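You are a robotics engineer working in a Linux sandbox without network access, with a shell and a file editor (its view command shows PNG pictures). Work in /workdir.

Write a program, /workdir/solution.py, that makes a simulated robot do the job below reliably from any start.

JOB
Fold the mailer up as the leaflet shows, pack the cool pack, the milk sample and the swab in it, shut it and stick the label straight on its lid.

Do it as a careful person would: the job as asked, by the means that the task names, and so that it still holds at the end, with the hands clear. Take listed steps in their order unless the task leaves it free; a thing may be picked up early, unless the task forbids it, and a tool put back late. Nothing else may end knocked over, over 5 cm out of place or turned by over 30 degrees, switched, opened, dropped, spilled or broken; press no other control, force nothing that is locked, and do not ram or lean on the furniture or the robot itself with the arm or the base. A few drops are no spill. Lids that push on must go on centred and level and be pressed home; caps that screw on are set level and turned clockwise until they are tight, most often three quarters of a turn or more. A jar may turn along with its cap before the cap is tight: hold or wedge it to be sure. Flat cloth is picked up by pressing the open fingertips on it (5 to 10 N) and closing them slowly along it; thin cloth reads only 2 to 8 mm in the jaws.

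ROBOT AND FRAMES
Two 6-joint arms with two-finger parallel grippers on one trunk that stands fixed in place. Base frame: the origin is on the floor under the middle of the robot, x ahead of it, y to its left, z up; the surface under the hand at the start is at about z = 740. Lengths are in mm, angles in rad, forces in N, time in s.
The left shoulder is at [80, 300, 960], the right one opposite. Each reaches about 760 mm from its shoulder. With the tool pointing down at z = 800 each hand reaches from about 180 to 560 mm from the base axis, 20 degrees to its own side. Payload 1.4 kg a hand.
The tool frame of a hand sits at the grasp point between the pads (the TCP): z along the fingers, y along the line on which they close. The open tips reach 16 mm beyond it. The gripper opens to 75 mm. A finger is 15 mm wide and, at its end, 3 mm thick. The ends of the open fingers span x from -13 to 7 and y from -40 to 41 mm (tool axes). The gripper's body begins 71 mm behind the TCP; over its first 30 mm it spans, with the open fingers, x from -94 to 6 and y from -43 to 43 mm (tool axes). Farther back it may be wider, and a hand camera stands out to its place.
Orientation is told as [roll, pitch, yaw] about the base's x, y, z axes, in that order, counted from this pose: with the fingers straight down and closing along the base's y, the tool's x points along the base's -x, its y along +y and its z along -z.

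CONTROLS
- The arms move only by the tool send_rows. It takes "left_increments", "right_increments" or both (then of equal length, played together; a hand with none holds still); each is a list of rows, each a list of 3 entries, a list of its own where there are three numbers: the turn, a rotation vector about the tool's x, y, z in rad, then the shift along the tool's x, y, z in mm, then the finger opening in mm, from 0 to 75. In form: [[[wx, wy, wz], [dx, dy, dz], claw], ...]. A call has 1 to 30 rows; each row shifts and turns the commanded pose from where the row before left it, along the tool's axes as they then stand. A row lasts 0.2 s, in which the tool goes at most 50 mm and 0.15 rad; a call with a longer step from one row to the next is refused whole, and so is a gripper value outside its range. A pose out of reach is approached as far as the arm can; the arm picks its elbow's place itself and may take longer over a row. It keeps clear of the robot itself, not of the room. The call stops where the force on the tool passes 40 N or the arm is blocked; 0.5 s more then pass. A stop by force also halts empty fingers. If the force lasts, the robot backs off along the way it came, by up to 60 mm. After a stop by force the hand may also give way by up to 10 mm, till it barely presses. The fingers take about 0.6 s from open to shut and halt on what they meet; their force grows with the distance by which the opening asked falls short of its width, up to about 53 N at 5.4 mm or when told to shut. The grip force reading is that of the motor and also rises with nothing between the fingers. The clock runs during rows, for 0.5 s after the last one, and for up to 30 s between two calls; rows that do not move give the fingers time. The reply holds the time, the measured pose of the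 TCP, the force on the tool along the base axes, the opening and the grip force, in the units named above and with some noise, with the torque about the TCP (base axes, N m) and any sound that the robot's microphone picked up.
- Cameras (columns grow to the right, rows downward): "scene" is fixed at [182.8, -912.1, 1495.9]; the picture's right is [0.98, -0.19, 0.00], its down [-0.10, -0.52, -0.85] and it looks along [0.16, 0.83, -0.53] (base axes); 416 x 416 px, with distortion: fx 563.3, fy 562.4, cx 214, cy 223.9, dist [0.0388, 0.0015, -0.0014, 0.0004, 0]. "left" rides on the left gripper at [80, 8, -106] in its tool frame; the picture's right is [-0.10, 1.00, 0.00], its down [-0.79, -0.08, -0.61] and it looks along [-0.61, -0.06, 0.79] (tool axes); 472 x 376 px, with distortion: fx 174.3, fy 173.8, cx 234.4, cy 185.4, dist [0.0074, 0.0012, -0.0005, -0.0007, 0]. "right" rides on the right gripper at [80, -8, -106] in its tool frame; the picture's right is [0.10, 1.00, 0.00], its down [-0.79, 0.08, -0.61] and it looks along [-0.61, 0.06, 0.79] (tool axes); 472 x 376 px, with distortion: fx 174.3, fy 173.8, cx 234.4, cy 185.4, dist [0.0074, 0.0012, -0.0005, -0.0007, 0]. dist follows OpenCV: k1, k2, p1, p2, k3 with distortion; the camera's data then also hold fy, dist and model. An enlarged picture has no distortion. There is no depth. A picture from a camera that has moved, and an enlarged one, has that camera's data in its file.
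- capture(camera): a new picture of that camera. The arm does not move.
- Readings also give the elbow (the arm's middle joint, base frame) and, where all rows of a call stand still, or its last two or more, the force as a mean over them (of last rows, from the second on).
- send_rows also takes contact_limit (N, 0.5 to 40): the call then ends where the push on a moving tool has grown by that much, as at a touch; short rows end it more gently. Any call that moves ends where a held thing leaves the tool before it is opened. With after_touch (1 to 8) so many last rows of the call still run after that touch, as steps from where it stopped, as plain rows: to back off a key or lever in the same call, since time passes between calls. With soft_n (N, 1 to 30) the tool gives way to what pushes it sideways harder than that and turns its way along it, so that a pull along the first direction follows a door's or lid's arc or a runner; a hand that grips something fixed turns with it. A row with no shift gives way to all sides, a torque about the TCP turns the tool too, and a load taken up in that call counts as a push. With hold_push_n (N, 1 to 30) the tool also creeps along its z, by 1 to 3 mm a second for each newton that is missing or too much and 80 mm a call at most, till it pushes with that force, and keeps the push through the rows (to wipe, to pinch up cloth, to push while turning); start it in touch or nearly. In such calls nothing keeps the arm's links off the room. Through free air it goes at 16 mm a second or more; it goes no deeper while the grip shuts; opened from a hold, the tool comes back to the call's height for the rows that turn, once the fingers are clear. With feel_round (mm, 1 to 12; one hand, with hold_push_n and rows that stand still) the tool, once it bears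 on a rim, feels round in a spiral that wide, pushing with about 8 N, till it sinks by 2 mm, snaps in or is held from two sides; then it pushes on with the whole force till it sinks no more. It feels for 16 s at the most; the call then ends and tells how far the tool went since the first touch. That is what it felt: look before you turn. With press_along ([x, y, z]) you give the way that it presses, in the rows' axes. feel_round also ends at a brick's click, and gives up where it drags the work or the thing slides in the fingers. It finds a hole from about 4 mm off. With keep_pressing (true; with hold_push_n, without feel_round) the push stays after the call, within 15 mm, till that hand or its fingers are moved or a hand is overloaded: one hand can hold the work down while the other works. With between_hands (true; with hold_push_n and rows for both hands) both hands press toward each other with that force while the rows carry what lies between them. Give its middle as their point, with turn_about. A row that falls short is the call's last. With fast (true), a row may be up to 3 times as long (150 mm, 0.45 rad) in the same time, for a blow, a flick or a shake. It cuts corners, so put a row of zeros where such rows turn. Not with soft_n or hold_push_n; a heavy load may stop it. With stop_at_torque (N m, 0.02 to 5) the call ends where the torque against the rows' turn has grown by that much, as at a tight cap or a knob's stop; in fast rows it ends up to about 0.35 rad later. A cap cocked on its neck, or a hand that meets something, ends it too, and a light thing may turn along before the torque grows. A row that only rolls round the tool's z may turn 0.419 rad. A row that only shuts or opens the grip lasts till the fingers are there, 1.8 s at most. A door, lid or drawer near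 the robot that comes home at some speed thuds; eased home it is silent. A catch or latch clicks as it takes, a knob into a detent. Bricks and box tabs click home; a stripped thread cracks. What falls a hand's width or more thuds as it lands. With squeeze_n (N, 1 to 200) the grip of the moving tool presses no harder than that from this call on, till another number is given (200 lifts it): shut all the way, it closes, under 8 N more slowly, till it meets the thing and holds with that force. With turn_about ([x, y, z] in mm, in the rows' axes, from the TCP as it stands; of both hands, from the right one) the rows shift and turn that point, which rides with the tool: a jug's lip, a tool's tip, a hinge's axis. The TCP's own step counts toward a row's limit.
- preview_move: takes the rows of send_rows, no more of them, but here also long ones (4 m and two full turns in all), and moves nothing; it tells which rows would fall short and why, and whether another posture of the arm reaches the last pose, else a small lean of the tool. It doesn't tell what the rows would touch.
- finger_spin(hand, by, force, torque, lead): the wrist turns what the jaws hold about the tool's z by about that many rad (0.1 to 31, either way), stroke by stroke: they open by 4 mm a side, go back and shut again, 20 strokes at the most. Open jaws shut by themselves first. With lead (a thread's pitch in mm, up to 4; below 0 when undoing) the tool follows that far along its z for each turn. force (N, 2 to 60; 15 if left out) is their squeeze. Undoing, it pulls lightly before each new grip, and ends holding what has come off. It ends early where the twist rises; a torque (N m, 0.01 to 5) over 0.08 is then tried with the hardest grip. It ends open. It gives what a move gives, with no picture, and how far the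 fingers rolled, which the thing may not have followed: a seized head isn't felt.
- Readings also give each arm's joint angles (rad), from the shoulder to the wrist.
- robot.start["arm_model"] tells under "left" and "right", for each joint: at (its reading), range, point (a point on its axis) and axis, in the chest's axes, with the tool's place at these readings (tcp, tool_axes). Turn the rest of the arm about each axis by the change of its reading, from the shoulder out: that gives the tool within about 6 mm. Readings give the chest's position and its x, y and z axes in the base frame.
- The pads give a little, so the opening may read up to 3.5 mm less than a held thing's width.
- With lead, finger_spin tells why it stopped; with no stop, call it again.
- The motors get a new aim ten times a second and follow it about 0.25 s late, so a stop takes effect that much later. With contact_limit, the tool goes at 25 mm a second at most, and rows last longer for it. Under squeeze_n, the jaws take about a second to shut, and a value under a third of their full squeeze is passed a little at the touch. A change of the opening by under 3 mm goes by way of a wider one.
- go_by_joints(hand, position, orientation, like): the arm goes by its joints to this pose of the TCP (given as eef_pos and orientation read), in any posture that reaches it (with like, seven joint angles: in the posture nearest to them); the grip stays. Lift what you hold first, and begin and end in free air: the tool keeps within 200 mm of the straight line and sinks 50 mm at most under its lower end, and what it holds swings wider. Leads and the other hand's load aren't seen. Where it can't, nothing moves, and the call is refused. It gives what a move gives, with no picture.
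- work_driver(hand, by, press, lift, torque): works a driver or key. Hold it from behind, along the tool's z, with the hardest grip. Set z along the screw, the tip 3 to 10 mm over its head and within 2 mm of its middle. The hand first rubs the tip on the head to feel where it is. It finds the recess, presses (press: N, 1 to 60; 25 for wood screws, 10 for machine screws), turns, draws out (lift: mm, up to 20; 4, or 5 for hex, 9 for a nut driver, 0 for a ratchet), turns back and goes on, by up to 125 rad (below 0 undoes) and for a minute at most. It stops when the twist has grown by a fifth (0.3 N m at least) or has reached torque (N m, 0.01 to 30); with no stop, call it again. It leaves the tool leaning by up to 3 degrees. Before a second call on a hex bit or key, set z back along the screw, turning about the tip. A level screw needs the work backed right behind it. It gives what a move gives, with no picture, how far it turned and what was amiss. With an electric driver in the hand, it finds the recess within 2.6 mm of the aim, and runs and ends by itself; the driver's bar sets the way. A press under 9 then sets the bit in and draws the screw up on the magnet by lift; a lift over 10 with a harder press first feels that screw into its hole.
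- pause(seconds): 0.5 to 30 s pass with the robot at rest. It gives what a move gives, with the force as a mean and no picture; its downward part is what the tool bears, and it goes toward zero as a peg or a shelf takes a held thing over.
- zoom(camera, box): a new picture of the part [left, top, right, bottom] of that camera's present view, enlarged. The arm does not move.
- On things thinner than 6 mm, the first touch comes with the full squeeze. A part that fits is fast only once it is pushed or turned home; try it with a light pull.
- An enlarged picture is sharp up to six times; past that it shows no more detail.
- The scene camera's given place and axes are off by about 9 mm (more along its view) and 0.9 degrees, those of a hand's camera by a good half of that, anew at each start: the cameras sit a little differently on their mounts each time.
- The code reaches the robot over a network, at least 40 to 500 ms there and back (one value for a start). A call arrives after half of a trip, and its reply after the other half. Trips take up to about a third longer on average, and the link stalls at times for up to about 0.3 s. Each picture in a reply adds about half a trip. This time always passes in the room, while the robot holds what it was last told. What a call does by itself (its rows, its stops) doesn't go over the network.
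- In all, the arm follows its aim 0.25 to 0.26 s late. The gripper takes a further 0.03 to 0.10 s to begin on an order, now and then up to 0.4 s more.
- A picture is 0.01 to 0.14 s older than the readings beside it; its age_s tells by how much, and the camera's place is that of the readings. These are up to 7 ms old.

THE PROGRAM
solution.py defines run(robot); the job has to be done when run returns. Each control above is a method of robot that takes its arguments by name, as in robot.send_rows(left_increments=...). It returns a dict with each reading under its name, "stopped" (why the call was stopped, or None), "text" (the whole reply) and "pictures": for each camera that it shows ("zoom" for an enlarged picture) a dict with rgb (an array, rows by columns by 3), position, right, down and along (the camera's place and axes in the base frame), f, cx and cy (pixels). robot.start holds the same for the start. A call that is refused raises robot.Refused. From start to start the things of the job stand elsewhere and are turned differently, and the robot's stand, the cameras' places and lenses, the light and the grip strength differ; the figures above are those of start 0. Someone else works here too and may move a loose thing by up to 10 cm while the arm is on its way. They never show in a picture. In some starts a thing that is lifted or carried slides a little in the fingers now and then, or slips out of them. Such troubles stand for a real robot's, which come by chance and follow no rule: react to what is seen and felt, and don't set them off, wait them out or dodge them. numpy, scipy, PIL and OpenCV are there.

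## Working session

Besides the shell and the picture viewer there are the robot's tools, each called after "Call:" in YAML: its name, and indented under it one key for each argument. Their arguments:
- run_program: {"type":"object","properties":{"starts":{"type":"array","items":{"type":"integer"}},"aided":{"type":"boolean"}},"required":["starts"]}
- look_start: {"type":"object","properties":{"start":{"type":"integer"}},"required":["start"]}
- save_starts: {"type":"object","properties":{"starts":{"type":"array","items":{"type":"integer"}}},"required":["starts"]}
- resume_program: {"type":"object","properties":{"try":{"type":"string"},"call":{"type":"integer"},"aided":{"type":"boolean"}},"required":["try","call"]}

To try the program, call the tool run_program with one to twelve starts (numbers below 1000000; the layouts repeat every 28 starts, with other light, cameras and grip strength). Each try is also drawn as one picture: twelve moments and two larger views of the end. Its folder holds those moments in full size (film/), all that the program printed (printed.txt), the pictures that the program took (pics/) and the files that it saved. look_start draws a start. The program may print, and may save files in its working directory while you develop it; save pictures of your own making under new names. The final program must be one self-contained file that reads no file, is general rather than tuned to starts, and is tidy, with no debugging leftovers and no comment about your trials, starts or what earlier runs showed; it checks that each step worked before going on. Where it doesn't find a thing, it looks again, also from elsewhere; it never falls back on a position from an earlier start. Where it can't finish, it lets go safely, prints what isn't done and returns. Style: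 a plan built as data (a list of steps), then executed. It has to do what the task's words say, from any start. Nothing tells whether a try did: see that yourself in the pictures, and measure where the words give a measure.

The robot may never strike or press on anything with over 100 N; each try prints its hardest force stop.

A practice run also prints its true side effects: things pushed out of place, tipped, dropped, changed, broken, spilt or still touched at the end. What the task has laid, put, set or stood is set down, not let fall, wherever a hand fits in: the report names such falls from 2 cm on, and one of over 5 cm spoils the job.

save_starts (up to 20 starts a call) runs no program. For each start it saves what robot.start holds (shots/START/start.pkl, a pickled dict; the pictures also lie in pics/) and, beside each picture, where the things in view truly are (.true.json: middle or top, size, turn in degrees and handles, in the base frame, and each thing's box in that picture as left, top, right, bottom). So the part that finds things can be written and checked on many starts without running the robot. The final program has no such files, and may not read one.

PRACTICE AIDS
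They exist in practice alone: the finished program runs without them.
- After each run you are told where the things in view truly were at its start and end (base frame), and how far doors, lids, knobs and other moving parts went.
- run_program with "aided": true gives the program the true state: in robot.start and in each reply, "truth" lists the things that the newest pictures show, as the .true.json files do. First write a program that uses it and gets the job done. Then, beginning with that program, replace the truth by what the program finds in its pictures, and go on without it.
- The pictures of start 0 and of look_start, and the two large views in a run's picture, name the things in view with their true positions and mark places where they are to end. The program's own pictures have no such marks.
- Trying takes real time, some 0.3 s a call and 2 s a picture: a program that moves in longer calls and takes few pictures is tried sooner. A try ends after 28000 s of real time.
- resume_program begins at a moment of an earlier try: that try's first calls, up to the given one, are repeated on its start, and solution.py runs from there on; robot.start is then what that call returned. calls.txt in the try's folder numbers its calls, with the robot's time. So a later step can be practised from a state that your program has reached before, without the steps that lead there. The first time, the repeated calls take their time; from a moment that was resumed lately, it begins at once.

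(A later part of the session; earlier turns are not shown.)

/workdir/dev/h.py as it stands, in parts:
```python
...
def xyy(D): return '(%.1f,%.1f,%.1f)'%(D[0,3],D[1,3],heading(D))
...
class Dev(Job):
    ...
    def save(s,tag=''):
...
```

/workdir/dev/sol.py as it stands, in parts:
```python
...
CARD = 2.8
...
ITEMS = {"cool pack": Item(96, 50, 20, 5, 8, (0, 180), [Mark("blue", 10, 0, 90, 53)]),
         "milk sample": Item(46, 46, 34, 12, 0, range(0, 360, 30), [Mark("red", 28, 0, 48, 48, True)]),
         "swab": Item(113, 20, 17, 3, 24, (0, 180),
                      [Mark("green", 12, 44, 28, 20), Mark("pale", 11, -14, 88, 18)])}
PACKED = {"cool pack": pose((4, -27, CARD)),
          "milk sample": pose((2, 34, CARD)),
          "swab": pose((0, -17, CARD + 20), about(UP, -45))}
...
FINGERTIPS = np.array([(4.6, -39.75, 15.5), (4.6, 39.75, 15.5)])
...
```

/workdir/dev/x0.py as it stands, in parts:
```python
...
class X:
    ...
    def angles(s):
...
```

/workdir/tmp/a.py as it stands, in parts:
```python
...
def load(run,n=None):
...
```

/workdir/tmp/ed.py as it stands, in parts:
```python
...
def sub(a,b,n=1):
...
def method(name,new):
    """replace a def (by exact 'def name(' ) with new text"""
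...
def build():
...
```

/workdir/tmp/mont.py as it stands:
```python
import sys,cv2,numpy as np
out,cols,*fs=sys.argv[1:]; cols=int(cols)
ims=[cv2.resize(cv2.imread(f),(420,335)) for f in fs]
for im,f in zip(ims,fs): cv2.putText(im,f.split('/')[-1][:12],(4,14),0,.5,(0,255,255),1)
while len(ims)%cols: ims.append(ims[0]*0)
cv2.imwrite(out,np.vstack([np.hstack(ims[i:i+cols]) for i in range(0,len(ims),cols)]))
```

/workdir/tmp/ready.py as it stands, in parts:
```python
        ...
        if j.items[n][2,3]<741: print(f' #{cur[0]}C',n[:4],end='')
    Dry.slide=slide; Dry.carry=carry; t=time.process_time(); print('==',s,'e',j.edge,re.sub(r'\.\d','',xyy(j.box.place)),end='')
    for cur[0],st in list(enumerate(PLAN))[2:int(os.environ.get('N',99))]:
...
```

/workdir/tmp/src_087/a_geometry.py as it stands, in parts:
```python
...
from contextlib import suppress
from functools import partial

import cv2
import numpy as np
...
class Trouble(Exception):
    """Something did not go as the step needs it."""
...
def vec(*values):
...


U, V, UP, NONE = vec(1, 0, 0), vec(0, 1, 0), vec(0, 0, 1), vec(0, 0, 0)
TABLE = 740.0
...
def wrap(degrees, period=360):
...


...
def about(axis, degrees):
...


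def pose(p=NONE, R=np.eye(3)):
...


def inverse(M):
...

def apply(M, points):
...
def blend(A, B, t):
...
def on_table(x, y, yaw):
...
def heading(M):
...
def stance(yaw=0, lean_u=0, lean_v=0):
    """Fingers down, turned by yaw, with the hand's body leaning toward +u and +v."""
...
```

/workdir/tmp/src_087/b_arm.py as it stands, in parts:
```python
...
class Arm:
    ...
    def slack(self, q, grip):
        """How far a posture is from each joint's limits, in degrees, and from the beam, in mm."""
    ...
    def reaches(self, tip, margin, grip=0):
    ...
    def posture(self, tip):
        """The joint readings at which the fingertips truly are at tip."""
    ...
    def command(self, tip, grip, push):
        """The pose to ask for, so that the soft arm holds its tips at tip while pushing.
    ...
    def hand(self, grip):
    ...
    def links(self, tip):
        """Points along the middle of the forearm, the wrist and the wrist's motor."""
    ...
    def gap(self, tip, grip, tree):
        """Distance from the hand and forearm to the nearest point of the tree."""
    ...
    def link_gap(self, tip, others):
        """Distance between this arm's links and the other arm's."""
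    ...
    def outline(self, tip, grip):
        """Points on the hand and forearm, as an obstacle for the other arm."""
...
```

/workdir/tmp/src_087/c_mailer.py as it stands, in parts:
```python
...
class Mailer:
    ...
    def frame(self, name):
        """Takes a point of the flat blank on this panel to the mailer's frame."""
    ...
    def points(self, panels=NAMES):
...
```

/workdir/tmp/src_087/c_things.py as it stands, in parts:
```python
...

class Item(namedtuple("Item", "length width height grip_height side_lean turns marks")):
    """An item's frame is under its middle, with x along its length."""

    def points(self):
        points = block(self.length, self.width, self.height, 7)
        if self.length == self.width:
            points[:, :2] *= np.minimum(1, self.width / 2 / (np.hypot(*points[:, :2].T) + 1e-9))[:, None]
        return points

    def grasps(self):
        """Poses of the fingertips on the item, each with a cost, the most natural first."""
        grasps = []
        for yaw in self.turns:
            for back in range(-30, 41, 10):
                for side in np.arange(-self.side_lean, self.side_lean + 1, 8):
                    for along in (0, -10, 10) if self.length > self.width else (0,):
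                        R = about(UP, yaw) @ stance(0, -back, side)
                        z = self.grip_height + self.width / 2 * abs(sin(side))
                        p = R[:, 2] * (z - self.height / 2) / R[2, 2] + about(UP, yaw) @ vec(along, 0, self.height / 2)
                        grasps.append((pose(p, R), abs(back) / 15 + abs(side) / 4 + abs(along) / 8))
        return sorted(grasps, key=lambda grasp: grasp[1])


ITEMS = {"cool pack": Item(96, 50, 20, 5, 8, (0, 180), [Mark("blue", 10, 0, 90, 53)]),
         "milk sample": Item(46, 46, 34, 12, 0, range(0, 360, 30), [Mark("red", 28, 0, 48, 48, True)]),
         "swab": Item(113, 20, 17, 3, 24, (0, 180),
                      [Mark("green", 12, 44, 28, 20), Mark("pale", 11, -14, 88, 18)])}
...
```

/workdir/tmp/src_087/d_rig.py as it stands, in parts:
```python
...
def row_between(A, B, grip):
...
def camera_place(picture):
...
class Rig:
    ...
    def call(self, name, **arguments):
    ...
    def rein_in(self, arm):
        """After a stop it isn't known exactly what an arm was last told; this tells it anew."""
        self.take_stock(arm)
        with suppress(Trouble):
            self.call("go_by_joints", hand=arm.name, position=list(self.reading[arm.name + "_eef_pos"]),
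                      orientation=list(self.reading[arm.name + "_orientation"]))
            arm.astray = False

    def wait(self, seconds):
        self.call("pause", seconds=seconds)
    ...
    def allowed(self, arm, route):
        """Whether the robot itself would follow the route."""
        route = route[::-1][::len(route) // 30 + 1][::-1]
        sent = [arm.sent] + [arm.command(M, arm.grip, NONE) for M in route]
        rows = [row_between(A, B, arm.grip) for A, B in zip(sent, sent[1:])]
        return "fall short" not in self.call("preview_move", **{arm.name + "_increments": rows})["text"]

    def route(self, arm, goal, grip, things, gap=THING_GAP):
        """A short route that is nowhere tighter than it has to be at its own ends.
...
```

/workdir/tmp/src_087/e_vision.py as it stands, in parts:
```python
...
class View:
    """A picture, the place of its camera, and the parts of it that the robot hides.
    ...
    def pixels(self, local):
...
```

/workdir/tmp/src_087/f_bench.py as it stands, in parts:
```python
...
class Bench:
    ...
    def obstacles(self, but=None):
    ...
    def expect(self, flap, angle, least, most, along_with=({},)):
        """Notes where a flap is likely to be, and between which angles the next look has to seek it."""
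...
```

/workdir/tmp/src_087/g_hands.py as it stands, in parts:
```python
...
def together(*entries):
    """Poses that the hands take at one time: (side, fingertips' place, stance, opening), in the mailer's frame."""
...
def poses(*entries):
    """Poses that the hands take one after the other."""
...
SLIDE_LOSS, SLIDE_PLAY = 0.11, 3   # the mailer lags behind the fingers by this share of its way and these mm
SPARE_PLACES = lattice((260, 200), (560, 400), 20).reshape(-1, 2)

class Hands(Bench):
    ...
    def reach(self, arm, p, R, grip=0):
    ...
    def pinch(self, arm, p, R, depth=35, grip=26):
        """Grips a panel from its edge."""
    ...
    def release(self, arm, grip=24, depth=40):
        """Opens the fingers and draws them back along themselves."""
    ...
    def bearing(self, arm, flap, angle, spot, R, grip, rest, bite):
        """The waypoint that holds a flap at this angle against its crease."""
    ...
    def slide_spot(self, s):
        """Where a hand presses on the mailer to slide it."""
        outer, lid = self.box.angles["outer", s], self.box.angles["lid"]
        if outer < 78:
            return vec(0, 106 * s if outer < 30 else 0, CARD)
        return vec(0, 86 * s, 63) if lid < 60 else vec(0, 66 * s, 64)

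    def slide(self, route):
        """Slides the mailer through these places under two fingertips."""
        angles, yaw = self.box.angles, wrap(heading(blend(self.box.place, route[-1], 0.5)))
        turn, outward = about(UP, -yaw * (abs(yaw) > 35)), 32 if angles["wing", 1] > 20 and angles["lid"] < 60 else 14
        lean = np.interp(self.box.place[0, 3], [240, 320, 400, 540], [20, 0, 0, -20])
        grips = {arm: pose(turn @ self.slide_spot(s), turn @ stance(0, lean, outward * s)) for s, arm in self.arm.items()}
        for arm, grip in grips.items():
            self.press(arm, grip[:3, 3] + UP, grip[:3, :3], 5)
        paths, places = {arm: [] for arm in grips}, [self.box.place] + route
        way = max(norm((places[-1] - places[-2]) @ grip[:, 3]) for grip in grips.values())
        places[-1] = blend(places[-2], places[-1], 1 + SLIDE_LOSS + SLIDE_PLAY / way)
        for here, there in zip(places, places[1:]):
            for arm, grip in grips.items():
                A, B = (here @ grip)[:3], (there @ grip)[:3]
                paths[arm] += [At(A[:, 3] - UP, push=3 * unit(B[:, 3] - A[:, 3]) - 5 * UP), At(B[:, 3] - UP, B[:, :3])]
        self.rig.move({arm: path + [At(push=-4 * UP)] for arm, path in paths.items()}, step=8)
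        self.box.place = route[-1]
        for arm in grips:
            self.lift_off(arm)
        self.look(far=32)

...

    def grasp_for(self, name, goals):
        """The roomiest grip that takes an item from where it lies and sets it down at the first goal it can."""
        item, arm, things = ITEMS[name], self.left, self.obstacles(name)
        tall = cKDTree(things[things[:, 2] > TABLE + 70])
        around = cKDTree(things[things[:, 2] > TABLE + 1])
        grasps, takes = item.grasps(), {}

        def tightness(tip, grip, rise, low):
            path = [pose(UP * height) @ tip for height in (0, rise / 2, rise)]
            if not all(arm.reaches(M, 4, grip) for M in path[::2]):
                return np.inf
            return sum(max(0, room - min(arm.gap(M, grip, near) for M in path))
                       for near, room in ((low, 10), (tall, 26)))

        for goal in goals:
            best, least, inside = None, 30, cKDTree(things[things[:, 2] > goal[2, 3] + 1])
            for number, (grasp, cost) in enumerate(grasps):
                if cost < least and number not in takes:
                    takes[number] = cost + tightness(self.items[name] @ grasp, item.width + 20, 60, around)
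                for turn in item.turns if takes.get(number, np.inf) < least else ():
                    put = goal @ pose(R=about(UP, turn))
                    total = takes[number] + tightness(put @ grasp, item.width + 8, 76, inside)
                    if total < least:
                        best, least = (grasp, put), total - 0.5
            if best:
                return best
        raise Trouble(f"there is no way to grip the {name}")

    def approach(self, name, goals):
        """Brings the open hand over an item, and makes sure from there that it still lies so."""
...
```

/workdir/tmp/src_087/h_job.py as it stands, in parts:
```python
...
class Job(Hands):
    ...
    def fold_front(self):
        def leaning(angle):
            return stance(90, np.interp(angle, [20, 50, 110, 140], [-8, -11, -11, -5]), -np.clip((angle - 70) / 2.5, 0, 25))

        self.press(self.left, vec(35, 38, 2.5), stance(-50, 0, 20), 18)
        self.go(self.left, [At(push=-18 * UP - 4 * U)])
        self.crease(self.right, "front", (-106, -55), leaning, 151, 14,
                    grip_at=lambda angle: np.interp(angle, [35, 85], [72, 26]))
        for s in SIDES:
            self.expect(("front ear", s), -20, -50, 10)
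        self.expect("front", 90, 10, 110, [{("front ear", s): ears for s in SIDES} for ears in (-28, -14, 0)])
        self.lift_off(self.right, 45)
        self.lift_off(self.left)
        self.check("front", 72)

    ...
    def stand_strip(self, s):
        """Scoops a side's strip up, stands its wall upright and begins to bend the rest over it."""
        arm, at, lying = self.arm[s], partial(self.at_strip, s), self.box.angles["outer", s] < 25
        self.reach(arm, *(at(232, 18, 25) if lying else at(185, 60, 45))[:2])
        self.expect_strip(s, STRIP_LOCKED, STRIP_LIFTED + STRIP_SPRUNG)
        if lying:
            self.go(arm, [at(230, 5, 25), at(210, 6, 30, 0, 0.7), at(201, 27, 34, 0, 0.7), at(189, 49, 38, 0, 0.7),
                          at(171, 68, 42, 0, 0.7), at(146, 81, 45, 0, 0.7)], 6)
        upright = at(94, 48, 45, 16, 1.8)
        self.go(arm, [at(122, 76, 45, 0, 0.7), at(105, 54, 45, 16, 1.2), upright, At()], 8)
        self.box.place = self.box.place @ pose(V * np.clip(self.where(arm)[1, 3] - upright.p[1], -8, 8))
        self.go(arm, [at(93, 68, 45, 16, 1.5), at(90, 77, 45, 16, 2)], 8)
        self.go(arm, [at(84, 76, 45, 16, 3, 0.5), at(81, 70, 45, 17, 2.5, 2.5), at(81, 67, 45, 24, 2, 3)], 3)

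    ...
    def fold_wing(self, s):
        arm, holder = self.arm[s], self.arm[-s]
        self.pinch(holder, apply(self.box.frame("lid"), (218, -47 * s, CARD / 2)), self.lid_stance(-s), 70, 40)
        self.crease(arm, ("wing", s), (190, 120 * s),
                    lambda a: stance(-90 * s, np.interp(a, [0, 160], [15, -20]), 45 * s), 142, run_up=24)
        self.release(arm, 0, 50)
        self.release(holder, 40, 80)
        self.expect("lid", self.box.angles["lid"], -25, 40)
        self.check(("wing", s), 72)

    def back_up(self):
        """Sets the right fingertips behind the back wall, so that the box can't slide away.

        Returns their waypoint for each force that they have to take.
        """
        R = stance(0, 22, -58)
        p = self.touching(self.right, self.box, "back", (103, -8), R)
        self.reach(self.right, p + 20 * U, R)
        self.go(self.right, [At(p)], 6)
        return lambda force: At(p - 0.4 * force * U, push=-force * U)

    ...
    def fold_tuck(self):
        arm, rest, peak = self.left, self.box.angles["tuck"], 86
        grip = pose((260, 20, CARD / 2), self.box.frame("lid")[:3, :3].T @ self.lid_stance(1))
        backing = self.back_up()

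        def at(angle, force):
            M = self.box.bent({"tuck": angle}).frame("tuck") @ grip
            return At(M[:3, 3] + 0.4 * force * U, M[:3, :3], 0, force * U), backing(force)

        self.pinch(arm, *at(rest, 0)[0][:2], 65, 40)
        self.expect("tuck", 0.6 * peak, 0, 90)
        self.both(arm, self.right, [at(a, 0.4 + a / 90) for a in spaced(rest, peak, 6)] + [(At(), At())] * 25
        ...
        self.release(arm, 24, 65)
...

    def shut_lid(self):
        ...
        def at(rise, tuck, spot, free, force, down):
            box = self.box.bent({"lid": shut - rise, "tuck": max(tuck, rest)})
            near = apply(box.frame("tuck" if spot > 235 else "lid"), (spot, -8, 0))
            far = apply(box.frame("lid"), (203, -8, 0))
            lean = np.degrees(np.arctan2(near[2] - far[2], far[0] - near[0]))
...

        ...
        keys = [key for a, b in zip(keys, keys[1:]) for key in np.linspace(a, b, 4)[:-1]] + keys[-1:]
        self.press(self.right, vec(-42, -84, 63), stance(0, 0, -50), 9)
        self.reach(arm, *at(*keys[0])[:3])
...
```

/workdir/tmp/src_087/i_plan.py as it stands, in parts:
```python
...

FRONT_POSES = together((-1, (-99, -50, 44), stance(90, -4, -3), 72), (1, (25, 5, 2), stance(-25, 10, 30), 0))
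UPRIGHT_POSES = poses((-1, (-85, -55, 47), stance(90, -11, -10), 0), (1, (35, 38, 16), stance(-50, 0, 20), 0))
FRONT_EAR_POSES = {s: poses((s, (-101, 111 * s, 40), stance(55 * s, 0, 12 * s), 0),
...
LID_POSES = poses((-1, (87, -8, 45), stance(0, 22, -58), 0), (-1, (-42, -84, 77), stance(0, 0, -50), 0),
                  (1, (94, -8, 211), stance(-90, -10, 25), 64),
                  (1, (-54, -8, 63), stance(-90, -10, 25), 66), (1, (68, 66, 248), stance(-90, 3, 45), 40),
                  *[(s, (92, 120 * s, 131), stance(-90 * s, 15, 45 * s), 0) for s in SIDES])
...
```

```bash
cd /workdir; echo "-- 0"; awk '/## 15 pack/,0' runs/087_start0/log.txt | head -16 | cut -c1-130; echo "-- 10"; awk '/^7[456][0-9] /' runs/087_start10/log.txt | tail -14 | cut -c1-130; cat > tmp/q.py <<'E'
import sys; sys.path.insert(0,'/workdir/dev')
from h import *
last=None
for f in sorted(glob.glob('/workdir/runs/087_start12/look*.pkl')):
    t=pickle.load(open(f,'rb'))['things']; m=t['milk sample']; k=(m['centre'],m['tilt'])
    if k!=last: print(f[-8:-4],k,t['swab']['centre'],t['cool pack']['centre']); last=k
j=pickle.load(open('/workdir/runs/087_start15/state235.pkl','rb')); B=j.box.place; print(xyy(B))
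for hp,hs in (((35,38,2),(-50,0,20)),((35,45,2),(-50,0,28)),((35,38,2),(-30,0,20)),((35,38,2),(-65,0,20)),((38,38,2),(-50,8,26))):
    H=B@pose(hp,stance(*hs)); L=j.left.links(H); O=cKDTree(j.left.outline(H,0)); o=[]
    for a in (40,62,80,100,120,151):
        R=stance(90,np.interp(a,[20,50,110,140],[-8,-11,-11,-5]),-np.clip((a-70)/2.5,0,25)); g=np.interp(a,[35,85],[72,26])
        at=j.bearing(j.right,'front',a,(-106,-55),R,g,30,14); T=B@pose(at.p,at.R); o.append('%d:%.0f/%.0f'%(a,j.right.link_gap(T,L),j.right.gap(T,g,O)))
    print(hp,hs,*o, j.left.slack(j.left.posture(H),0).min().round())
E
python tmp/q.py; grep -n "def link_gap" -B14 -A6 src/b_arm.py; sed -n '/^def find_fingertips/,/^def calibrate/p' src/e_vision.py | head -24; grep -n "def sight_fingertips" -A14 src/f_bench.py
```

```text
-- 0
## 15 pack the cool pack @ 493
## 496 inspect cool pack (2.1,-1.1,179.9) moved 4
500 carry l[140 271 10]e[-0 0 1]g51.4 | 
501 carry l[137 271 32]e[-3 -1 -2]g51.4 | 
504 carry l[4 -26 19]e[-2 2 -0]g51.4 | 
505 carry l[2 -25 10]e[-6 3 -2]g51.0 | 
506 carry l[6 -29 13]e[-1 -0 1]g58.1 | 
507 carry l[6 -28 84]e[-1 -0 -1]g58.1 | 
## 507 carried cool pack (375.0,15.3,173.6) err (0.8,-1.4,179.5) tilt 0
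## 513 look (0.3,0.8,0.0) drift1 | err lfe-8 lbe+10 
===== 513 before 16 t=797 cpu=79
## 16 pack the milk sample @ 513
## 516 inspect milk sample (-1.8,-1.9,-160.1) moved 7
520 carry l[-33 409 13]e[-1 -1 1]g44.6 | 
521 carry l[-32 410 36]e[-0 -1 -1]g44.6 | 
527 carry l[3 35 30]e[-0 -2 6]g44.6 | 
-- 10
743 carry l[186 291 4]e[2 -0 1]g18.2 | 
744 carry l[185 292 26]e[1 0 -2]g18.2 | 
748 carry l[4 -21 34]e[0 -0 0]g18.2 | 
749 carry l[2 -20 25]e[-2 1 -1]g18.2 | 
750 carry l[4 -21 27]e[0 -0 0]g28.3 | 
751 carry l[4 -21 83]e[0 -0 -2]g28.3 | 
759 travel l[46 72 93]e[46 -14 15]d48 | t16 M(-7,-5,-0) tuck=34
760 press l[2 89 59]e[2 3 -3] | t33 M(-41,-42,13) lw=-2
763 press r[-1 -91 59]e[-1 -5 -3] | t33 M(-41,-42,13) 
764 slide l[-13 114 57]e[-0 3 -5] r[29 -59 60]e[3 -2 -2] | t36 M(-43,-43,13) lid=-3
768 travel l[2 184 150]e[2 -1 -0] | t30 M(-60,-55,2) tuck=21
0228 ([542.0, 308.0, 762.0], 83) [503.0, 378.0, 748.0] [363.0, 416.0, 750.0]
0548 ([547.0, 301.0, 762.0], 83) [503.0, 378.0, 748.0] [370.0, 58.0, 753.0]
(381.2,-2.4,-0.1)
(35, 38, 2) (-50, 0, 20) 40:37/26 62:28/33 80:21/40 100:25/40 120:37/39 151:49/19 56.0
(35, 45, 2) (-50, 0, 28) 40:45/38 62:37/40 80:37/40 100:48/40 120:66/40 151:73/29 64.0
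(35, 38, 2) (-30, 0, 20) 40:48/32 62:40/38 80:35/40 100:40/40 120:50/40 151:60/33 55.0
(35, 38, 2) (-65, 0, 20) 40:27/26 62:18/33 80:11/31 100:15/37 120:28/26 151:43/6 57.0
(38, 38, 2) (-50, 8, 26) 40:66/40 62:56/40 80:55/40 100:58/40 120:64/40 151:68/36 48.0
158-
159-    def links(self, tip):
160-        """Points along the middle of the forearm, the wrist and the wrist's motor."""
161-        _, points, axes = self.chain(self.joints(tip @ inverse(TCP_TO_TIP)))
162-        return np.vstack([np.linspace(points[2], points[3], 9), np.linspace(points[3], points[4], 4),
163-                          points[4] + np.outer((22, 44, 66), axes[4] * self.side),
164-                          points[4] + np.outer((25, 50, 75), tip[:3, 2])])
165-
166-    def gap(self, tip, grip, tree):
167-        """Distance from the hand and forearm to the nearest point of the tree."""
168-        to_hand = tree.query(apply(tip, self.hand(grip)), distance_upper_bound=40)[0]
169-        to_links = tree.query(self.links(tip), distance_upper_bound=80)[0] - 38
170-        return min(to_hand.min(), to_links.min(), 40)
171-
172:    def link_gap(self, tip, others):
173-        """Distance between this arm's links and the other arm's."""
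174-        between = np.linalg.norm(self.links(tip)[:, None] - others, axis=2)
175-        return (between - LINK_RADII - LINK_RADII[:, None]).min()
176-
177-    def outline(self, tip, grip):
178-        """Points on the hand and forearm, as an obstacle for the other arm."""
def find_fingertips(view, mount):
    """The pixels of the two open fingertips, seen against card."""
    grey, tips = view.green, []
    for x, y in view.pixels(apply(inverse(mount), FINGERTIPS)).astype(int):
        left, top = max(x - 45, 0), max(y - 60, 0)
        patch = grey[top:y + 100, left:x + 45]
        dark = patch < (np.median(patch[:20]) + np.percentile(patch[-30:], 25)) / 2
        _, parts = cv2.connectedComponents(cv2.morphologyEx(dark.astype(np.uint8), cv2.MORPH_OPEN, np.ones((5, 5))))
        rows, columns = np.nonzero(parts == np.bincount(parts[-1], minlength=2)[1:].argmax() + 1)
        if not len(rows) or rows.min() < 10:
            raise Trouble("the fingertips don't stand out")
        tips.append((left + columns[rows < rows.min() + 5].mean(), top + rows.min() - 0.5))
    return np.array(tips)


def calibrate(place, sightings, tips):
121:    def sight_fingertips(self, arm):
122-        spot = apply(self.box.place, 20 * U) - 45 * U
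123-        self.travel(arm, pose(spot + 105 * UP, stance()), 75)
124-        self.rig.move({arm: [At(spot + 65 * UP), At()]})
125-        view = self.view(arm, apply(self.rig.tip(arm), lattice((-30, -55, 0), (30, 55, 0), 10).reshape(-1, 3)))
126-        self.rig.move({arm: [At(spot + 105 * UP)]})
127-        return view, find_fingertips(view, arm.mount)
128-
129-    def calibrate_arms(self):
130-        """Learns how far the arms' readings are off, with the flat blank as the measure."""
131-        self.find_mailer()
132-        sightings, tips, self.views = [], {}, []
133-        for arm in self.arm.values():
134-            self.park(self.arm[-arm.side])
135-            for tip in self.stations(arm, 17):
```

```bash
cd /workdir; awk '/^527 /,0' runs/087_start0/log.txt | head -14 | cut -c1-130; echo; awk '/^159 /,/^228/' runs/087_start12/log.txt | head -24 | cut -c1-130; ls runs/087_start10/pics | head -70 | tail -16 | tr '\n' ' '; ls runs/087_start12/pics | awk -F_ '$1>156 && $1<200' | grep png | tr '\n' ' '
```

```text
527 carry l[3 35 30]e[-0 -2 6]g44.6 | 
528 carry l[1 38 26]e[-2 -0 11]d15g44.6 | t1 
 !! ['stopped in row 2 (left hand): the force on the tool passed its limit at 40 N (the readings are from after the stop); the com
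529 carry l[2 40 30]e[0 0 0]g56.3 | M(-2,-2,-0) 
## TROUBLE 529 sol.Trouble: a move ended early (stopped in row 2 (left hand): the force on the tool passed its limit at 40 N (the 
530 let_go l[5 38 32]e[3 -2 2]g70.0 | M(-4,-3,-3) 
## 539 look (0.2,1.5,0.3) drift6 | err lfe-9 lbe+9 lo-4 
## 542 inspect milk sample (-0.5,-1.0,-155.7) moved 4
546 carry l[22 23 25]e[13 -9 10]d18g44.1 | M(8,-6,0) 
547 carry l[7 32 38]e[-2 0 -2]g44.1 | M(8,-6,0) 
550 carry l[17 35 33]e[-2 1 -1]g44.1 | M(8,-6,0) 
551 carry l[21 33 26]e[1 -0 1]g44.1 | M(8,-6,0) 
552 carry l[20 33 26]e[1 -1 1]g54.4 | M(7,-5,-1) 
553 carry l[19 34 84]e[-0 1 -1]g54.4 | M(7,-5,-1) 

159 carry l[257 212 83]e[-1 2 -2]g53.8 | 
## 159 carried milk sample (540.0,300.0,0.0) err (-0.9,2.9,48.0) tilt 0
## 162 inspect swab (1.7,0.6,-1.0) moved 3
166 carry l[149 208 3]e[-0 1 -0] | 
167 carry l[149 208 27]e[0 1 -1] | 
168 carry l[149 208 27]e[-0 1 -1]g28.1 | 
169 carry l[148 208 82]e[-1 2 -3]g28.1 | 
## 184 inspect swab (4.0,0.8,1.0) moved 69
188 carry l[220 226 5]e[3 1 2] | 
189 carry l[216 227 26]e[-1 2 -2] | 
190 carry l[215 228 26]e[-1 3 -2]g28.1 | 
191 carry l[216 228 84]e[-0 3 -1]g28.1 | 
## 194 inspect swab (3.4,0.5,1.0) moved 13
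198 carry l[198 225 1]e[-0 2 -2]g18.6 | 
199 carry l[198 225 25]e[-0 2 -3]g18.6 | 
202 carry l[252 298 11]e[1 2 -0]g18.6 | 
203 carry l[253 296 2]e[2 2 -1]g18.6 | 
204 carry l[253 297 2]e[2 3 -1]g27.5 | 
205 carry l[251 297 83]e[0 3 -2]g27.5 | 
## 205 carried swab (500.0,380.0,180.0) err (-4.0,0.1,-1.0) tilt 60
208 press l[25 10 -1]e[0 5 -2]d26 | 
212 prise r[-121 -48 -1]e[0 2 -1] | 
213 prise r[-117 -49 -1]e[-0 1 -1]d42 l[21 12 -2]e[-4 7 -3]d29 | 
214 prise r[-66 -36 34]e[43 14 3] l[21 12 -2]e[-4 7 -3]d28 | front=3
085_left.json 085_left.png 089_left.json 089_left.png 092_left.json 092_left.png 096_left.json 096_left.png 1000_zoom.json 1000_zoom.png 1005_zoom.json 1005_zoom.png 1006_zoom.json 1006_zoom.png 100_left.json 100_left.png 160_left.png 163_right.png 166_right.png 170_right.png 173_zoom.png 176_zoom.png 180_zoom.png 193_zoom.png 196_zoom.png 
```

```bash
cd /workdir; ls runs/087_start12/pics | grep png | sort -n | awk -F_ '$1>200 && $1<330' | tr '\n' ' '; grep -n "^16[0-9] \|^18[3-9] " runs/087_start12/calls.txt | cut -d: -f2 | tr '\n' ';'; ls runs/087_start10/pics | grep png | sort -n | awk -F_ '$1>40 && $1<125' | tr '\n' ' '; ls runs/087_start12/film
```

```text
204_zoom.png 208_left.png 211_left.png 214_left.png 217_zoom.png 221_zoom.png 229_zoom.png 232_zoom.png 265_zoom.png 266_zoom.png 285_zoom.png 286_zoom.png 303_zoom.png 304_zoom.png 320_zoom.png 321_zoom.png 160 233.6 s preview_move;161 238.9 s send_rows;162 239.1 s zoom;163 239.8 s preview_move;164 246.7 s send_rows;165 246.9 s zoom;166 252.2 s send_rows;167 253.5 s send_rows;168 255.1 s send_rows;169 257.1 s send_rows;183 278.3 s send_rows;184 278.5 s zoom;185 282.4 s preview_move;186 286.4 s send_rows;187 286.7 s zoom;188 291.7 s send_rows;189 293.1 s send_rows;043_left.png 047_left.png 050_left.png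 055_left.png 059_left.png 062_left.png 066_left.png 070_left.png 075_zoom.png 077_scene.png 078_left.png 079_right.png 085_left.png 089_left.png 092_left.png 096_left.png 100_left.png 103_left.png 107_left.png 110_left.png 114_left.png 117_left.png 121_left.png 124_left.png 00_0s.png
01_29s.png
02_77s.png
03_118s.png
04_169s.png
05_239s.png
06_384s.png
07_534s.png
08_659s.png
09_773s.png
10_959s.png
11_1104s.png
```

```bash
cd /workdir; P=runs/087_start12/pics; python tmp/mont.py tmp/m.png 4 $P/193_zoom.png $P/196_zoom.png $P/204_zoom.png $P/217_zoom.png $P/221_zoom.png $P/229_zoom.png $P/232_zoom.png runs/087_start10/pics/075_zoom.png; python -c "
from PIL import Image; im=Image.open('/workdir/tmp/m.png'); print(im.size); im.thumbnail((1400,1400)); im.save('/workdir/tmp/m.png')"
```

```text
(1680, 670)
```

View /workdir/tmp/m.png

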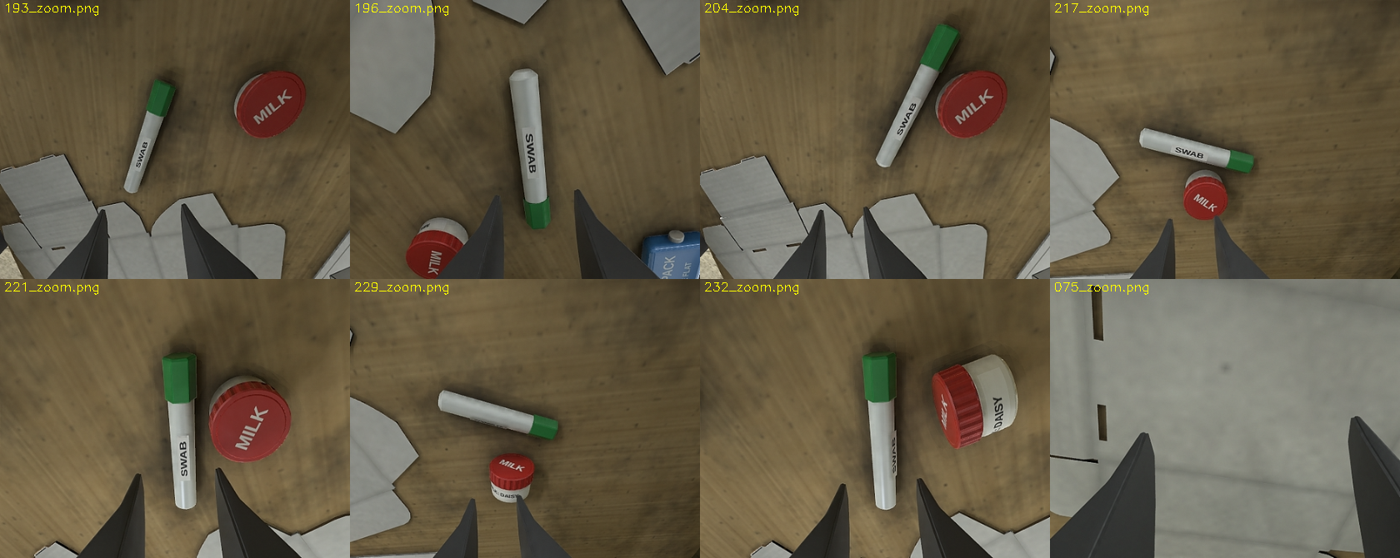

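```bash
cd /workdir; cat > tmp/q.py <<'E'
import sys,json; sys.path.insert(0,'/workdir/dev')
from h import *
from PIL import Image
j=pickle.load(open('/workdir/runs/087_start0/state513.pkl','rb')); B=j.box.place; print(xyy(B))
g,put=j.grasp_for('milk sample',[B@PACKED['milk sample']]); T=inverse(B)@put@g; print(T)
for n,P in (('box',j.box.points()),('cool',apply(B@j.packed['cool pack'],ITEMS['cool pack'].points()))):
    for w in (46,54):
        H=apply(put@g,j.left.hand(w)); d,i=cKDTree(P).query(H); k=d.argmin(); print(n,w,d.min().round(1),apply(inverse(B),H[k]).round(),j.left.hand(w)[k].round())
    L=j.left.links(put@g); print('links',cKDTree(P).query(L)[0].round()[-10:])
j=pickle.load(open('/workdir/runs/087_start10/'+sorted(os.listdir('/workdir/runs/087_start10'))[-1],'rb'))
p=json.load(open('/workdir/runs/087_start10/pics/075_zoom.json')); p['rgb']=np.array(Image.open('/workdir/runs/087_start10/pics/075_zoom.png').convert('RGB'))
v=View(p,camera_place(p)); print(v.pixels(apply(inverse(j.left.mount),FINGERTIPS)),p['rgb'].shape)
for x,y in v.pixels(apply(inverse(j.left.mount),FINGERTIPS)).astype(int):
    left,top=max(x-45,0),max(y-60,0); patch=v.green[top:y+100,left:x+45]; print(patch.shape,np.median(patch[:20]),np.percentile(patch[-30:],25))
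E
python tmp/q.py; sed -n 8,33p src/b_arm.py; grep -n "def block" -A6 src/a_geometry.py
```

```text
(374.2,42.6,-6.6)
[[ 0.5  0.9  0.2  2.9]
 [ 0.8 -0.5  0.3 35.6]
 [ 0.3  0.  -0.9 14.8]
 [ 0.   0.   0.   1. ]]
box 46 1.5 [-63.  11.  60.] [-36. -45. -61.]
box 54 2.2 [-61.  -3.  44.] [-52. -36. -50.]
links [125. 125. 125. 110. 109.  93.  77.  87.  66.  47.]
cool 46 2.2 [15.  1. 23.] [-19.  28. -16.]
cool 54 2.1 [19. -1. 23.] [-19.  32. -16.]
links [223. 198. 173. 149. 149. 150. 153. 125. 101.  78.]
[[111.5 201.5]
 [374.3 179.6]] (376, 472, 3)
(160, 90) 0.37105703 -0.56403553
(160, 90) 0.30025363 0.3154813
JOINT_PLAY = vec(3, 4, 5, 6, 5, 6)
LINK_RADII = np.r_[[34] * 9, 52, [38] * 3, [36] * 3, [39] * 3]
TCP_TO_TIP = pose((0, 0, 16))
CAMERA_PLACE = vec(91, -8, -135)
NO_POINTS = np.zeros((0, 3))


def off_beam(points):
    """Distance from the cross beam that carries the arms; below zero inside it."""
    ahead, beyond = points[:, 0] - 165, abs(points[:, 2] - 827) - 40
    return np.hypot(ahead.clip(0), beyond.clip(0)) + np.maximum(ahead, beyond).clip(None, 0)


def finger_points(side, step):
    """One shut finger, seen from the fingertips."""
    sections = [(0, -5, 2.5), (-16, -19, 5), (-24, -25, 6.5), (-46, -43, 16), (-68, -94, 25),
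                (-76, -94, 25)]
    return sleeve([(z, x, min(6, 5 - z / 16), 0, y * side) for z, x, y in sections], step)


class Arm:
    """Kinematics of one arm, what it was last told, and where that truly puts its fingertips."""

    FINGERS = {(side, fine): finger_points(side, 2 if fine else 11)
               for side in (1, -1) for fine in (True, False)}

148:def block(length, width, height, step=10):
149-    """Points on a box that stands on the origin."""
150-    return sleeve([(z, -length / 2, length / 2, -width / 2, width / 2) for z in (0, height)], step)
151-
152-
```

```bash
cd /workdir; cat > tmp/e.py <<'E'
from ed import *
sub('''        left, top = max(x - 45, 0), max(y - 60, 0)
        patch = grey[top:y + 100, left:x + 45]
        dark = patch < (np.median(patch[:20]) + np.percentile(patch[-30:], 25)) / 2''','''        left, top = max(x - 80, 0), max(y - 70, 0)
        patch = grey[top:y + 110, left:x + 80]
        dark = patch < (np.median(patch[:20]) + np.percentile(patch[-30:], 12)) / 2''')
sub('''        sent = [arm.sent] + [arm.command(M, arm.grip, NONE) for M in route]
        rows = [row_between(A, B, arm.grip) for A, B in zip(sent, sent[1:])]
        return "fall short" not in self.call("preview_move", **{arm.name + "_increments": rows})["text"]
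''','''        with suppress(Trouble):
            sent = [arm.sent] + [arm.command(M, arm.grip, NONE) for M in route]
            rows = [row_between(A, B, arm.grip) for A, B in zip(sent, sent[1:])]
            return "fall short" not in self.call("preview_move", **{arm.name + "_increments": rows})["text"]
        return False
''')
sub("vec(35, 38, 2.5), stance(-50, 0, 20)","vec(38, 38, 2.5), stance(-50, 8, 26)",2)
sub("(1, (35, 38, 16), stance(-50, 0, 20), 0)","(1, (38, 38, 16), stance(-50, 8, 26), 0)")
sub("FRONT_POSES = together((-1, (-99, -50, 44), stance(90, -4, -3), 72), (1, (25, 5, 2), stance(-25, 10, 30), 0))",
"""FRONT_POSES = (together((-1, (-99, -50, 44), stance(90, -4, -3), 72), (1, (25, 5, 2), stance(-25, 10, 30), 0))
               + poses((-1, (-128, -50, 20), stance(90, 0, -3), 0)))""")
# slide
sub('''        if outer < 78:
            return vec(0, 106 * s if outer < 30 else 0, CARD)
        return vec(0, 86 * s, 63) if lid < 60 else vec(0, 66 * s, 64)
''','''        if outer < 78:
            return vec(0, 106 * s if outer < 30 else 0, CARD) - 25 * U * (self.box.angles["back"] > 45)
        return vec(-40, 86 * s, 63) if lid < 80 else vec(0, 66 * s, 64)
''')
sub('''        angles, yaw = self.box.angles, wrap(heading(blend(self.box.place, route[-1], 0.5)))
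        turn, outward = about(UP, -yaw * (abs(yaw) > 35)), 32 if angles["wing", 1] > 20 and angles["lid"] < 60 else 14
        lean = np.interp(self.box.place[0, 3], [240, 320, 400, 540], [20, 0, 0, -20])
''','''        angles, yaw = self.box.angles, wrap(heading(blend(self.box.place, route[-1], 0.5)))
        turn, outward = about(UP, -yaw * (abs(yaw) > 35)), 14
        lean = np.interp(self.box.place[0, 3], [240, 320, 400, 540], [20, 0, 0, -20])
        if angles["back"] > 45 and angles["lid"] < 80:
            lean, outward = min(lean, 0) - 8, 36 if angles["wing", 1] > 20 else 14
''')
# stand strip
sub('''        arm, at, lying = self.arm[s], partial(self.at_strip, s), self.box.angles["outer", s] < 25
        self.reach(arm, *(at(232, 18, 25) if lying else at(185, 60, 45))[:2])
''','''        arm, at, angles = self.arm[s], partial(self.at_strip, s), self.box.angles
        lying = angles["outer", s] < 20 and angles["top", s] < 28
        self.reach(arm, *at(232, 18, 25)[:2])
''')
sub('''                          at(171, 68, 42, 0, 0.7), at(146, 81, 45, 0, 0.7)], 6)
        upright = at(94, 48, 45, 16, 1.8)
        self.go(arm, [at(122, 76, 45, 0, 0.7), at(105, 54, 45, 16, 1.2), upright, At()], 8)
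''','''                          at(171, 68, 42, 0, 0.7), at(146, 81, 45, 0, 0.7), at(122, 80, 45, 0, 0.7), At(), At()], 6)
            self.go(arm, [at(150, 76, 45), at(185, 55, 42), at(195, 25, 38)], 12)
        upright = at(94, 46, 45, 16, 1.8)
        self.go(arm, [at(185, 9, 35), at(160, 9, 35, 0, 0.5), at(128, 20, 42, 0, 0.7), at(107, 37, 45, 16, 1.2),
                      upright, At()], 8)
''')
sub('''        """Scoops a side's strip up, stands its wall upright and begins to bend the rest over it."""
''','''        """Scoops a side's strip up, stands its wall upright and begins to bend the rest over it.

        The fingertip never slides down over a crease, in which it might catch.
        """
''')
# wing
sub('''        arm, holder = self.arm[s], self.arm[-s]
        self.pinch(holder, apply(self.box.frame("lid")''','''        arm, holder = self.arm[s], self.arm[-s]
        self.expect("lid", self.box.angles["lid"], -25, 40)
        self.pinch(holder, apply(self.box.frame("lid")''')
sub('''        self.release(holder, 40, 80)
        self.expect("lid", self.box.angles["lid"], -25, 40)
''','''        self.release(holder, 40, 80)
''')
# grasp
method('grasp_for','''
    def grasp_for(self, name, goals):
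        """The roomiest grip that takes an item from where it lies and sets it down at the first goal it can."""
        item, arm, things = ITEMS[name], self.left, self.obstacles(name)
        tall = cKDTree(things[things[:, 2] > TABLE + 70])
        around = cKDTree(things[things[:, 2] > TABLE + 1])
        grasps, takes = item.grasps(), {}

        def tightness(tip, grip, rise, low, touching):
            path = [pose(UP * height) @ tip for height in (0, rise / 2, rise)]
            if not all(arm.reaches(M, 4, grip) for M in path[::2]):
                return np.inf
            gaps = vec(*(min(arm.gap(M, grip, near) for M in path) for near in (low, tall)))
            return ((10, 26) - gaps).clip(0).sum() + 8 * max(touching - gaps[0], 0)

        for least, goal in product((30, 80), goals):
            best, inside = None, cKDTree(things[things[:, 2] > goal[2, 3] + 1])
            for number, (grasp, cost) in enumerate(grasps):
                if cost < least and number not in takes:
                    takes[number] = cost + tightness(self.items[name] @ grasp, item.width + 20, 60, around, 7)
                for turn in item.turns if takes.get(number, np.inf) < least else ():
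                    put = goal @ pose(R=about(UP, turn))
                    total = takes[number] + tightness(put @ grasp, item.width + 8, 76, inside, 4)
                    if total < least:
                        best, least = (grasp, put), total - 0.5
            if best:
                return best
        raise Trouble(f"there is no way to grip the {name}")
''')
sub("for along in (0, -10, 10) if self.length > self.width else (0,):","for along in (0, -10, 10, -self.overhang, self.overhang) if self.overhang else (0,):")
sub("grip_height side_lean turns","grip_height side_lean overhang turns")
sub("Item(96, 50, 20, 5, 8, ","Item(96, 50, 20, 5, 8, 26, ")
sub("Item(46, 46, 34, 12, 0, ","Item(46, 46, 34, 12, 0, 0, ")
sub("Item(113, 20, 17, 3, 24, ","Item(113, 20, 17, 3, 24, 32, ")
sub("abs(side) / 4 + abs(along) / 8))","abs(side) / 4 + (along / 9) ** 2))")
sub("from functools import partial\n","from functools import partial\nfrom itertools import product\n")
# lid
sub("(spot, -8, 0)","(spot, LID_LINE, 0)")
sub("(203, -8, 0)","(203, LID_LINE, 0)")
sub('"back", (103, -8), R)','"back", (103, line), R)')
sub("def back_up(self):","def back_up(self, line):")
sub('''        backing = self.back_up()

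''','''        backing = self.back_up(-8)

''')
sub("backing = self.back_up()","backing = self.back_up(LID_LINE)")
sub("vec(-42, -84, 63), stance(0, 0, -50), 9)","vec(-42, -84, 63), stance(0, 0, -50), 14)\n        self.go(self.right, [At(push=-14 * UP + 1.5 * U)])")
sub("(1, (94, -8, 211)","(1, (94, LID_LINE, 211)")
sub("(1, (-54, -8, 63)","(1, (-54, LID_LINE, 63)")
sub("SPARE_PLACES =","LID_LINE = -52   # where the lid is pushed: near the wall by which the box is held\nSPARE_PLACES =")
build()
E
cd tmp; python e.py; head -22 ../src/a_geometry.py | grep import; sed -i "s/^    Dry.slide=slide/    g0=Job.grasp_for\n    def gf(j,n,G):\n        g,p=g0(j,n,G); th=j.obstacles(n); print(' g%.0f'%j.left.gap(p@g,ITEMS[n].width+8,cKDTree(th[th[:,2]>p[2,3]+1])),end=''); return g,p\n    Dry.grasp_for=gf; Dry.slide=slide/" ready.py; (python ready.py 0 4 > r1.txt 2>&1 &  python ready.py 17 3 > r2.txt 2>&1; wait); cat r1.txt r2.txt
```

```text
import re
from collections import namedtuple
from contextlib import suppress
from functools import partial
from itertools import product
import cv2
import numpy as np
from scipy.ndimage import gaussian_filter, gaussian_filter1d, map_coordinates
from scipy.optimize import least_squares
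from scipy.spatial import cKDTree
from scipy.spatial.transform import Rotation
== 0 e 200 (293,23,-7) #2S(370,15,0) g40 #9C cool #9S(370,75,0) #12S(330,15,0) #13M(350,30,0) #14M(350,30,0) g9 g3 g7 cpu 69
== 4 e 150 (254,9,8) g40 #2C cool g38 #2C milk g35 #2C swab #2S(370,135,20) #7S(320,15,0) #13M(370,90,0) #14M(370,90,0) g40 #15C cool g5 #15C cool
    FAIL #15 Trouble: the cool pack isn't in the box @ pack < <module> cpu 38
== 17 e 200 (337,-146,-9) g40 #2C cool g32 #2C swab #2S(370,15,0) #13M(370,15,0) #14M(370,15,0) g9 g3 g7 cpu 61
== 3 e 250 (378,-65,7)
    FAIL #2 Trouble: there is no way to grip the cool pack @ grasp_for < gf < approach < carry < carry < clear_away < make_ready < <module> cpu 1
```

```bash
cd /workdir; cat > tmp/q.py <<'E'
import sys,json; sys.path.insert(0,'/workdir/dev')
from h import *
j=pickle.load(open('/workdir/runs/087_start0/state513.pkl','rb')); 
for B in (j.box.place,on_table(370,15,0)):
    j.box.place=B; n='milk sample'; goal=B@PACKED[n]; th=j.obstacles(n); ins=cKDTree(th[th[:,2]>goal[2,3]+1]); tall=cKDTree(th[th[:,2]>TABLE+70])
    for back in (0,20,-20):
        o=[]
        for yaw in range(-150,91,30):
            T=goal@pose((0,0,12),about(UP,yaw)@stance(0,-back,0)); path=[pose(UP*h)@T for h in (0,38,76)]
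            ok=all(j.left.reaches(M,4,54) for M in path[::2]); o.append(f'{yaw}:'+('%.0f/%.0f'%tuple(min(j.left.gap(M,54,t) for M in path) for t in (ins,tall)) if ok else '-'))
        print(back,*o)
    g,put=j.grasp_for(n,[goal]); print((inverse(B)@put@g)[:3,2],(inverse(B)@put@g)[:3,0],j.left.gap(put@g,54,ins))
E
python tmp/q.py; sed -n '/def slack/,/def fingers/p' src/b_arm.py | head -40; grep -n "JOINT_LOW =\|JOINT_HIGH =" src/b_arm.py
```

```text
0 -150:- -120:2/6 -90:-17/-17 -60:-37/-37 -30:-37/-37 0:-33/-33 30:-37/-37 60:-33/-33 90:-22/-22
20 -150:- -120:-31/-31 -90:-19/-19 -60:-6/-6 -30:1/1 0:2/4 30:1/2 60:-7/-7 90:-
-20 -150:1/16 -120:2/30 -90:-14/-14 -60:- -30:- 0:- 30:-36/-36 60:-29/-29 90:-18/-18
[ 0.2  0.3 -0.9] [0.5 0.8 0.3] 2.102751418794913
0 -150:1/1 -120:2/9 -90:-10/-10 -60:-34/-34 -30:-34/-34 0:-36/-36 30:-37/-37 60:-35/-35 90:-
20 -150:- -120:-25/-25 -90:-13/-13 -60:1/1 -30:1/1 0:2/4 30:1/2 60:-0/-0 90:-
-20 -150:1/16 -120:2/30 -90:-7/-7 -60:- -30:- 0:- 30:-36/-36 60:-29/-29 90:-
[ 0.2  0.3 -0.9] [0.5 0.8 0.3] 2.102751418794915
    def slack(self, q, grip):
        """How far a posture is from each joint's limits, in degrees, and from the beam, in mm."""
        M, points, _ = self.chain(q)
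        hand = off_beam(apply(M @ TCP_TO_TIP, self.hand(grip))).min()
        return np.r_[np.degrees(q - JOINT_LOW), np.degrees(JOINT_HIGH - q), hand, off_beam(points[4:5]) - 32]

    def reaches(self, tip, margin, grip=0):
        return self.slack(self.posture(tip), grip).min() > margin

    def weight(self, q):
        """Torque of the arm's own weight on each joint."""
        M, points, axes = self.chain(q)
        places = np.vstack([(points[1:4] + points[2:5]) / 2, points[4] + np.outer((20, 90), M[:3, 2])])
        moments = (places - points[:, None]) * vec(1.2, 0.9, 0.45, 0.4, 0.6)[:, None] * 9.81e-3
        moments = (moments * (np.arange(1, 6) >= np.arange(6)[:, None])[..., None]).sum(1)
        return moments[:, 0] * axes[:, 1] - moments[:, 1] * axes[:, 0]

    def true_tool(self, q, faults=None, weight=None):
        """Where the tool truly is when the joints read q."""
        faults = self.faults if faults is None else faults
        weight = self.weight(q) if weight is None else weight
        stand = pose((300, 0, 800)) @ twist(faults[18:24]) @ pose((-300, 0, -800))
        return stand @ self.chain(q + faults[:6] + faults[12:18] * weight)[0]

    def true_tip(self, read):
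        return self.tip_at(self.joints(read))

    def levers(self, q):
        """Joint torque for each newton at the fingertips."""
        M, points, axes = self.chain(q)
        return cross(axes, (apply(M, (0, 0, 16)) - points) / 1000)

    def tip_at(self, q):
        return self.true_tool(q) @ TCP_TO_TIP

    def camera(self, q, faults=None, weight=None):
        """Where the hand's camera truly is when the joints read q."""
        faults = self.faults if faults is None else faults
        return self.true_tool(q, faults, weight) @ self.mount @ twist(faults[6:12])

4:JOINT_LOW = vec(-2.583, -1.536, 0.45, -1.536, 0.035, -2.059)
5:JOINT_HIGH = vec(3.019, 2.059, 3.054, 1.536, 3.107, 2.059)
```

```bash
cd /workdir; cat > tmp/q.py <<'E'
import sys,json; sys.path.insert(0,'/workdir/dev')
from h import *
j=pickle.load(open('/workdir/runs/087_start0/state513.pkl','rb')); n='milk sample'
for B in (on_table(370,15,0),on_table(374,43,-7)):
  j.box.place=B; th=j.obstacles(n); ins=cKDTree(th[th[:,2]>TABLE+4]); tall=cKDTree(th[th[:,2]>TABLE+70]); out=[]
  for h in (12,19):
   for u,v in ((2,34),(-12,34),(14,34),(2,42),(-12,44),(14,44)):
    best=[]
    for back in (-30,-20,-10,0,10,20,30):
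      for yaw in range(-165,46,15):
        R=about(UP,yaw)@stance(0,-back,0); p=R[:,2]*(h-17)/R[2,2]+vec(u,v,17+CARD); T=B@pose(p,R); path=[pose(UP*z)@T for z in (0,38,76)]
        g=j.left.gap(T,54,ins)
        if g>4 and all(j.left.reaches(M,4,54) for M in path[::2]):
            g=[min(j.left.gap(M,54,t) for M in path) for t in (ins,tall)]; best.append((min(g[0],g[1]/2),back,yaw,*g))
    best.sort(reverse=True); print(h,u,v,len(best),*['(b%d y%d %.0f/%.0f)'%b[1:] for b in best[:5]])
E
python tmp/q.py
```

```text
12 2 34 0
12 -12 34 2 (b10 y-105 5/7) (b0 y-90 5/5)
12 14 34 0
12 2 42 0
12 -12 44 2 (b10 y-105 5/6) (b0 y-90 5/5)
12 14 44 1 (b-10 y-135 4/5)
19 2 34 1 (b0 y-120 7/10)
19 -12 34 7 (b10 y-120 5/10) (b20 y-75 4/10) (b-10 y-90 5/9) (b0 y-105 4/18) (b10 y-105 7/7)
19 14 34 1 (b-10 y-120 5/11)
19 2 42 3 (b30 y15 5/13) (b0 y-120 8/10) (b30 y30 5/5)
19 -12 44 8 (b30 y15 6/26) (b20 y-75 5/9) (b10 y-120 6/9) (b-10 y-90 5/7) (b10 y-105 6/6)
19 14 44 2 (b-10 y-120 5/11) (b0 y-150 3/3)
12 2 34 0
12 -12 34 0
12 14 34 0
12 2 42 0
12 -12 44 0
12 14 44 1 (b-10 y-135 4/5)
19 2 34 1 (b0 y-120 6/6)
19 -12 34 1 (b0 y-105 4/10)
19 14 34 1 (b-10 y-120 5/11)
19 2 42 3 (b30 y15 5/13) (b0 y-120 6/6) (b30 y30 5/5)
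19 -12 44 3 (b30 y15 6/26) (b20 y30 5/6) (b20 y45 4/4)
19 14 44 1 (b-10 y-120 5/11)
```

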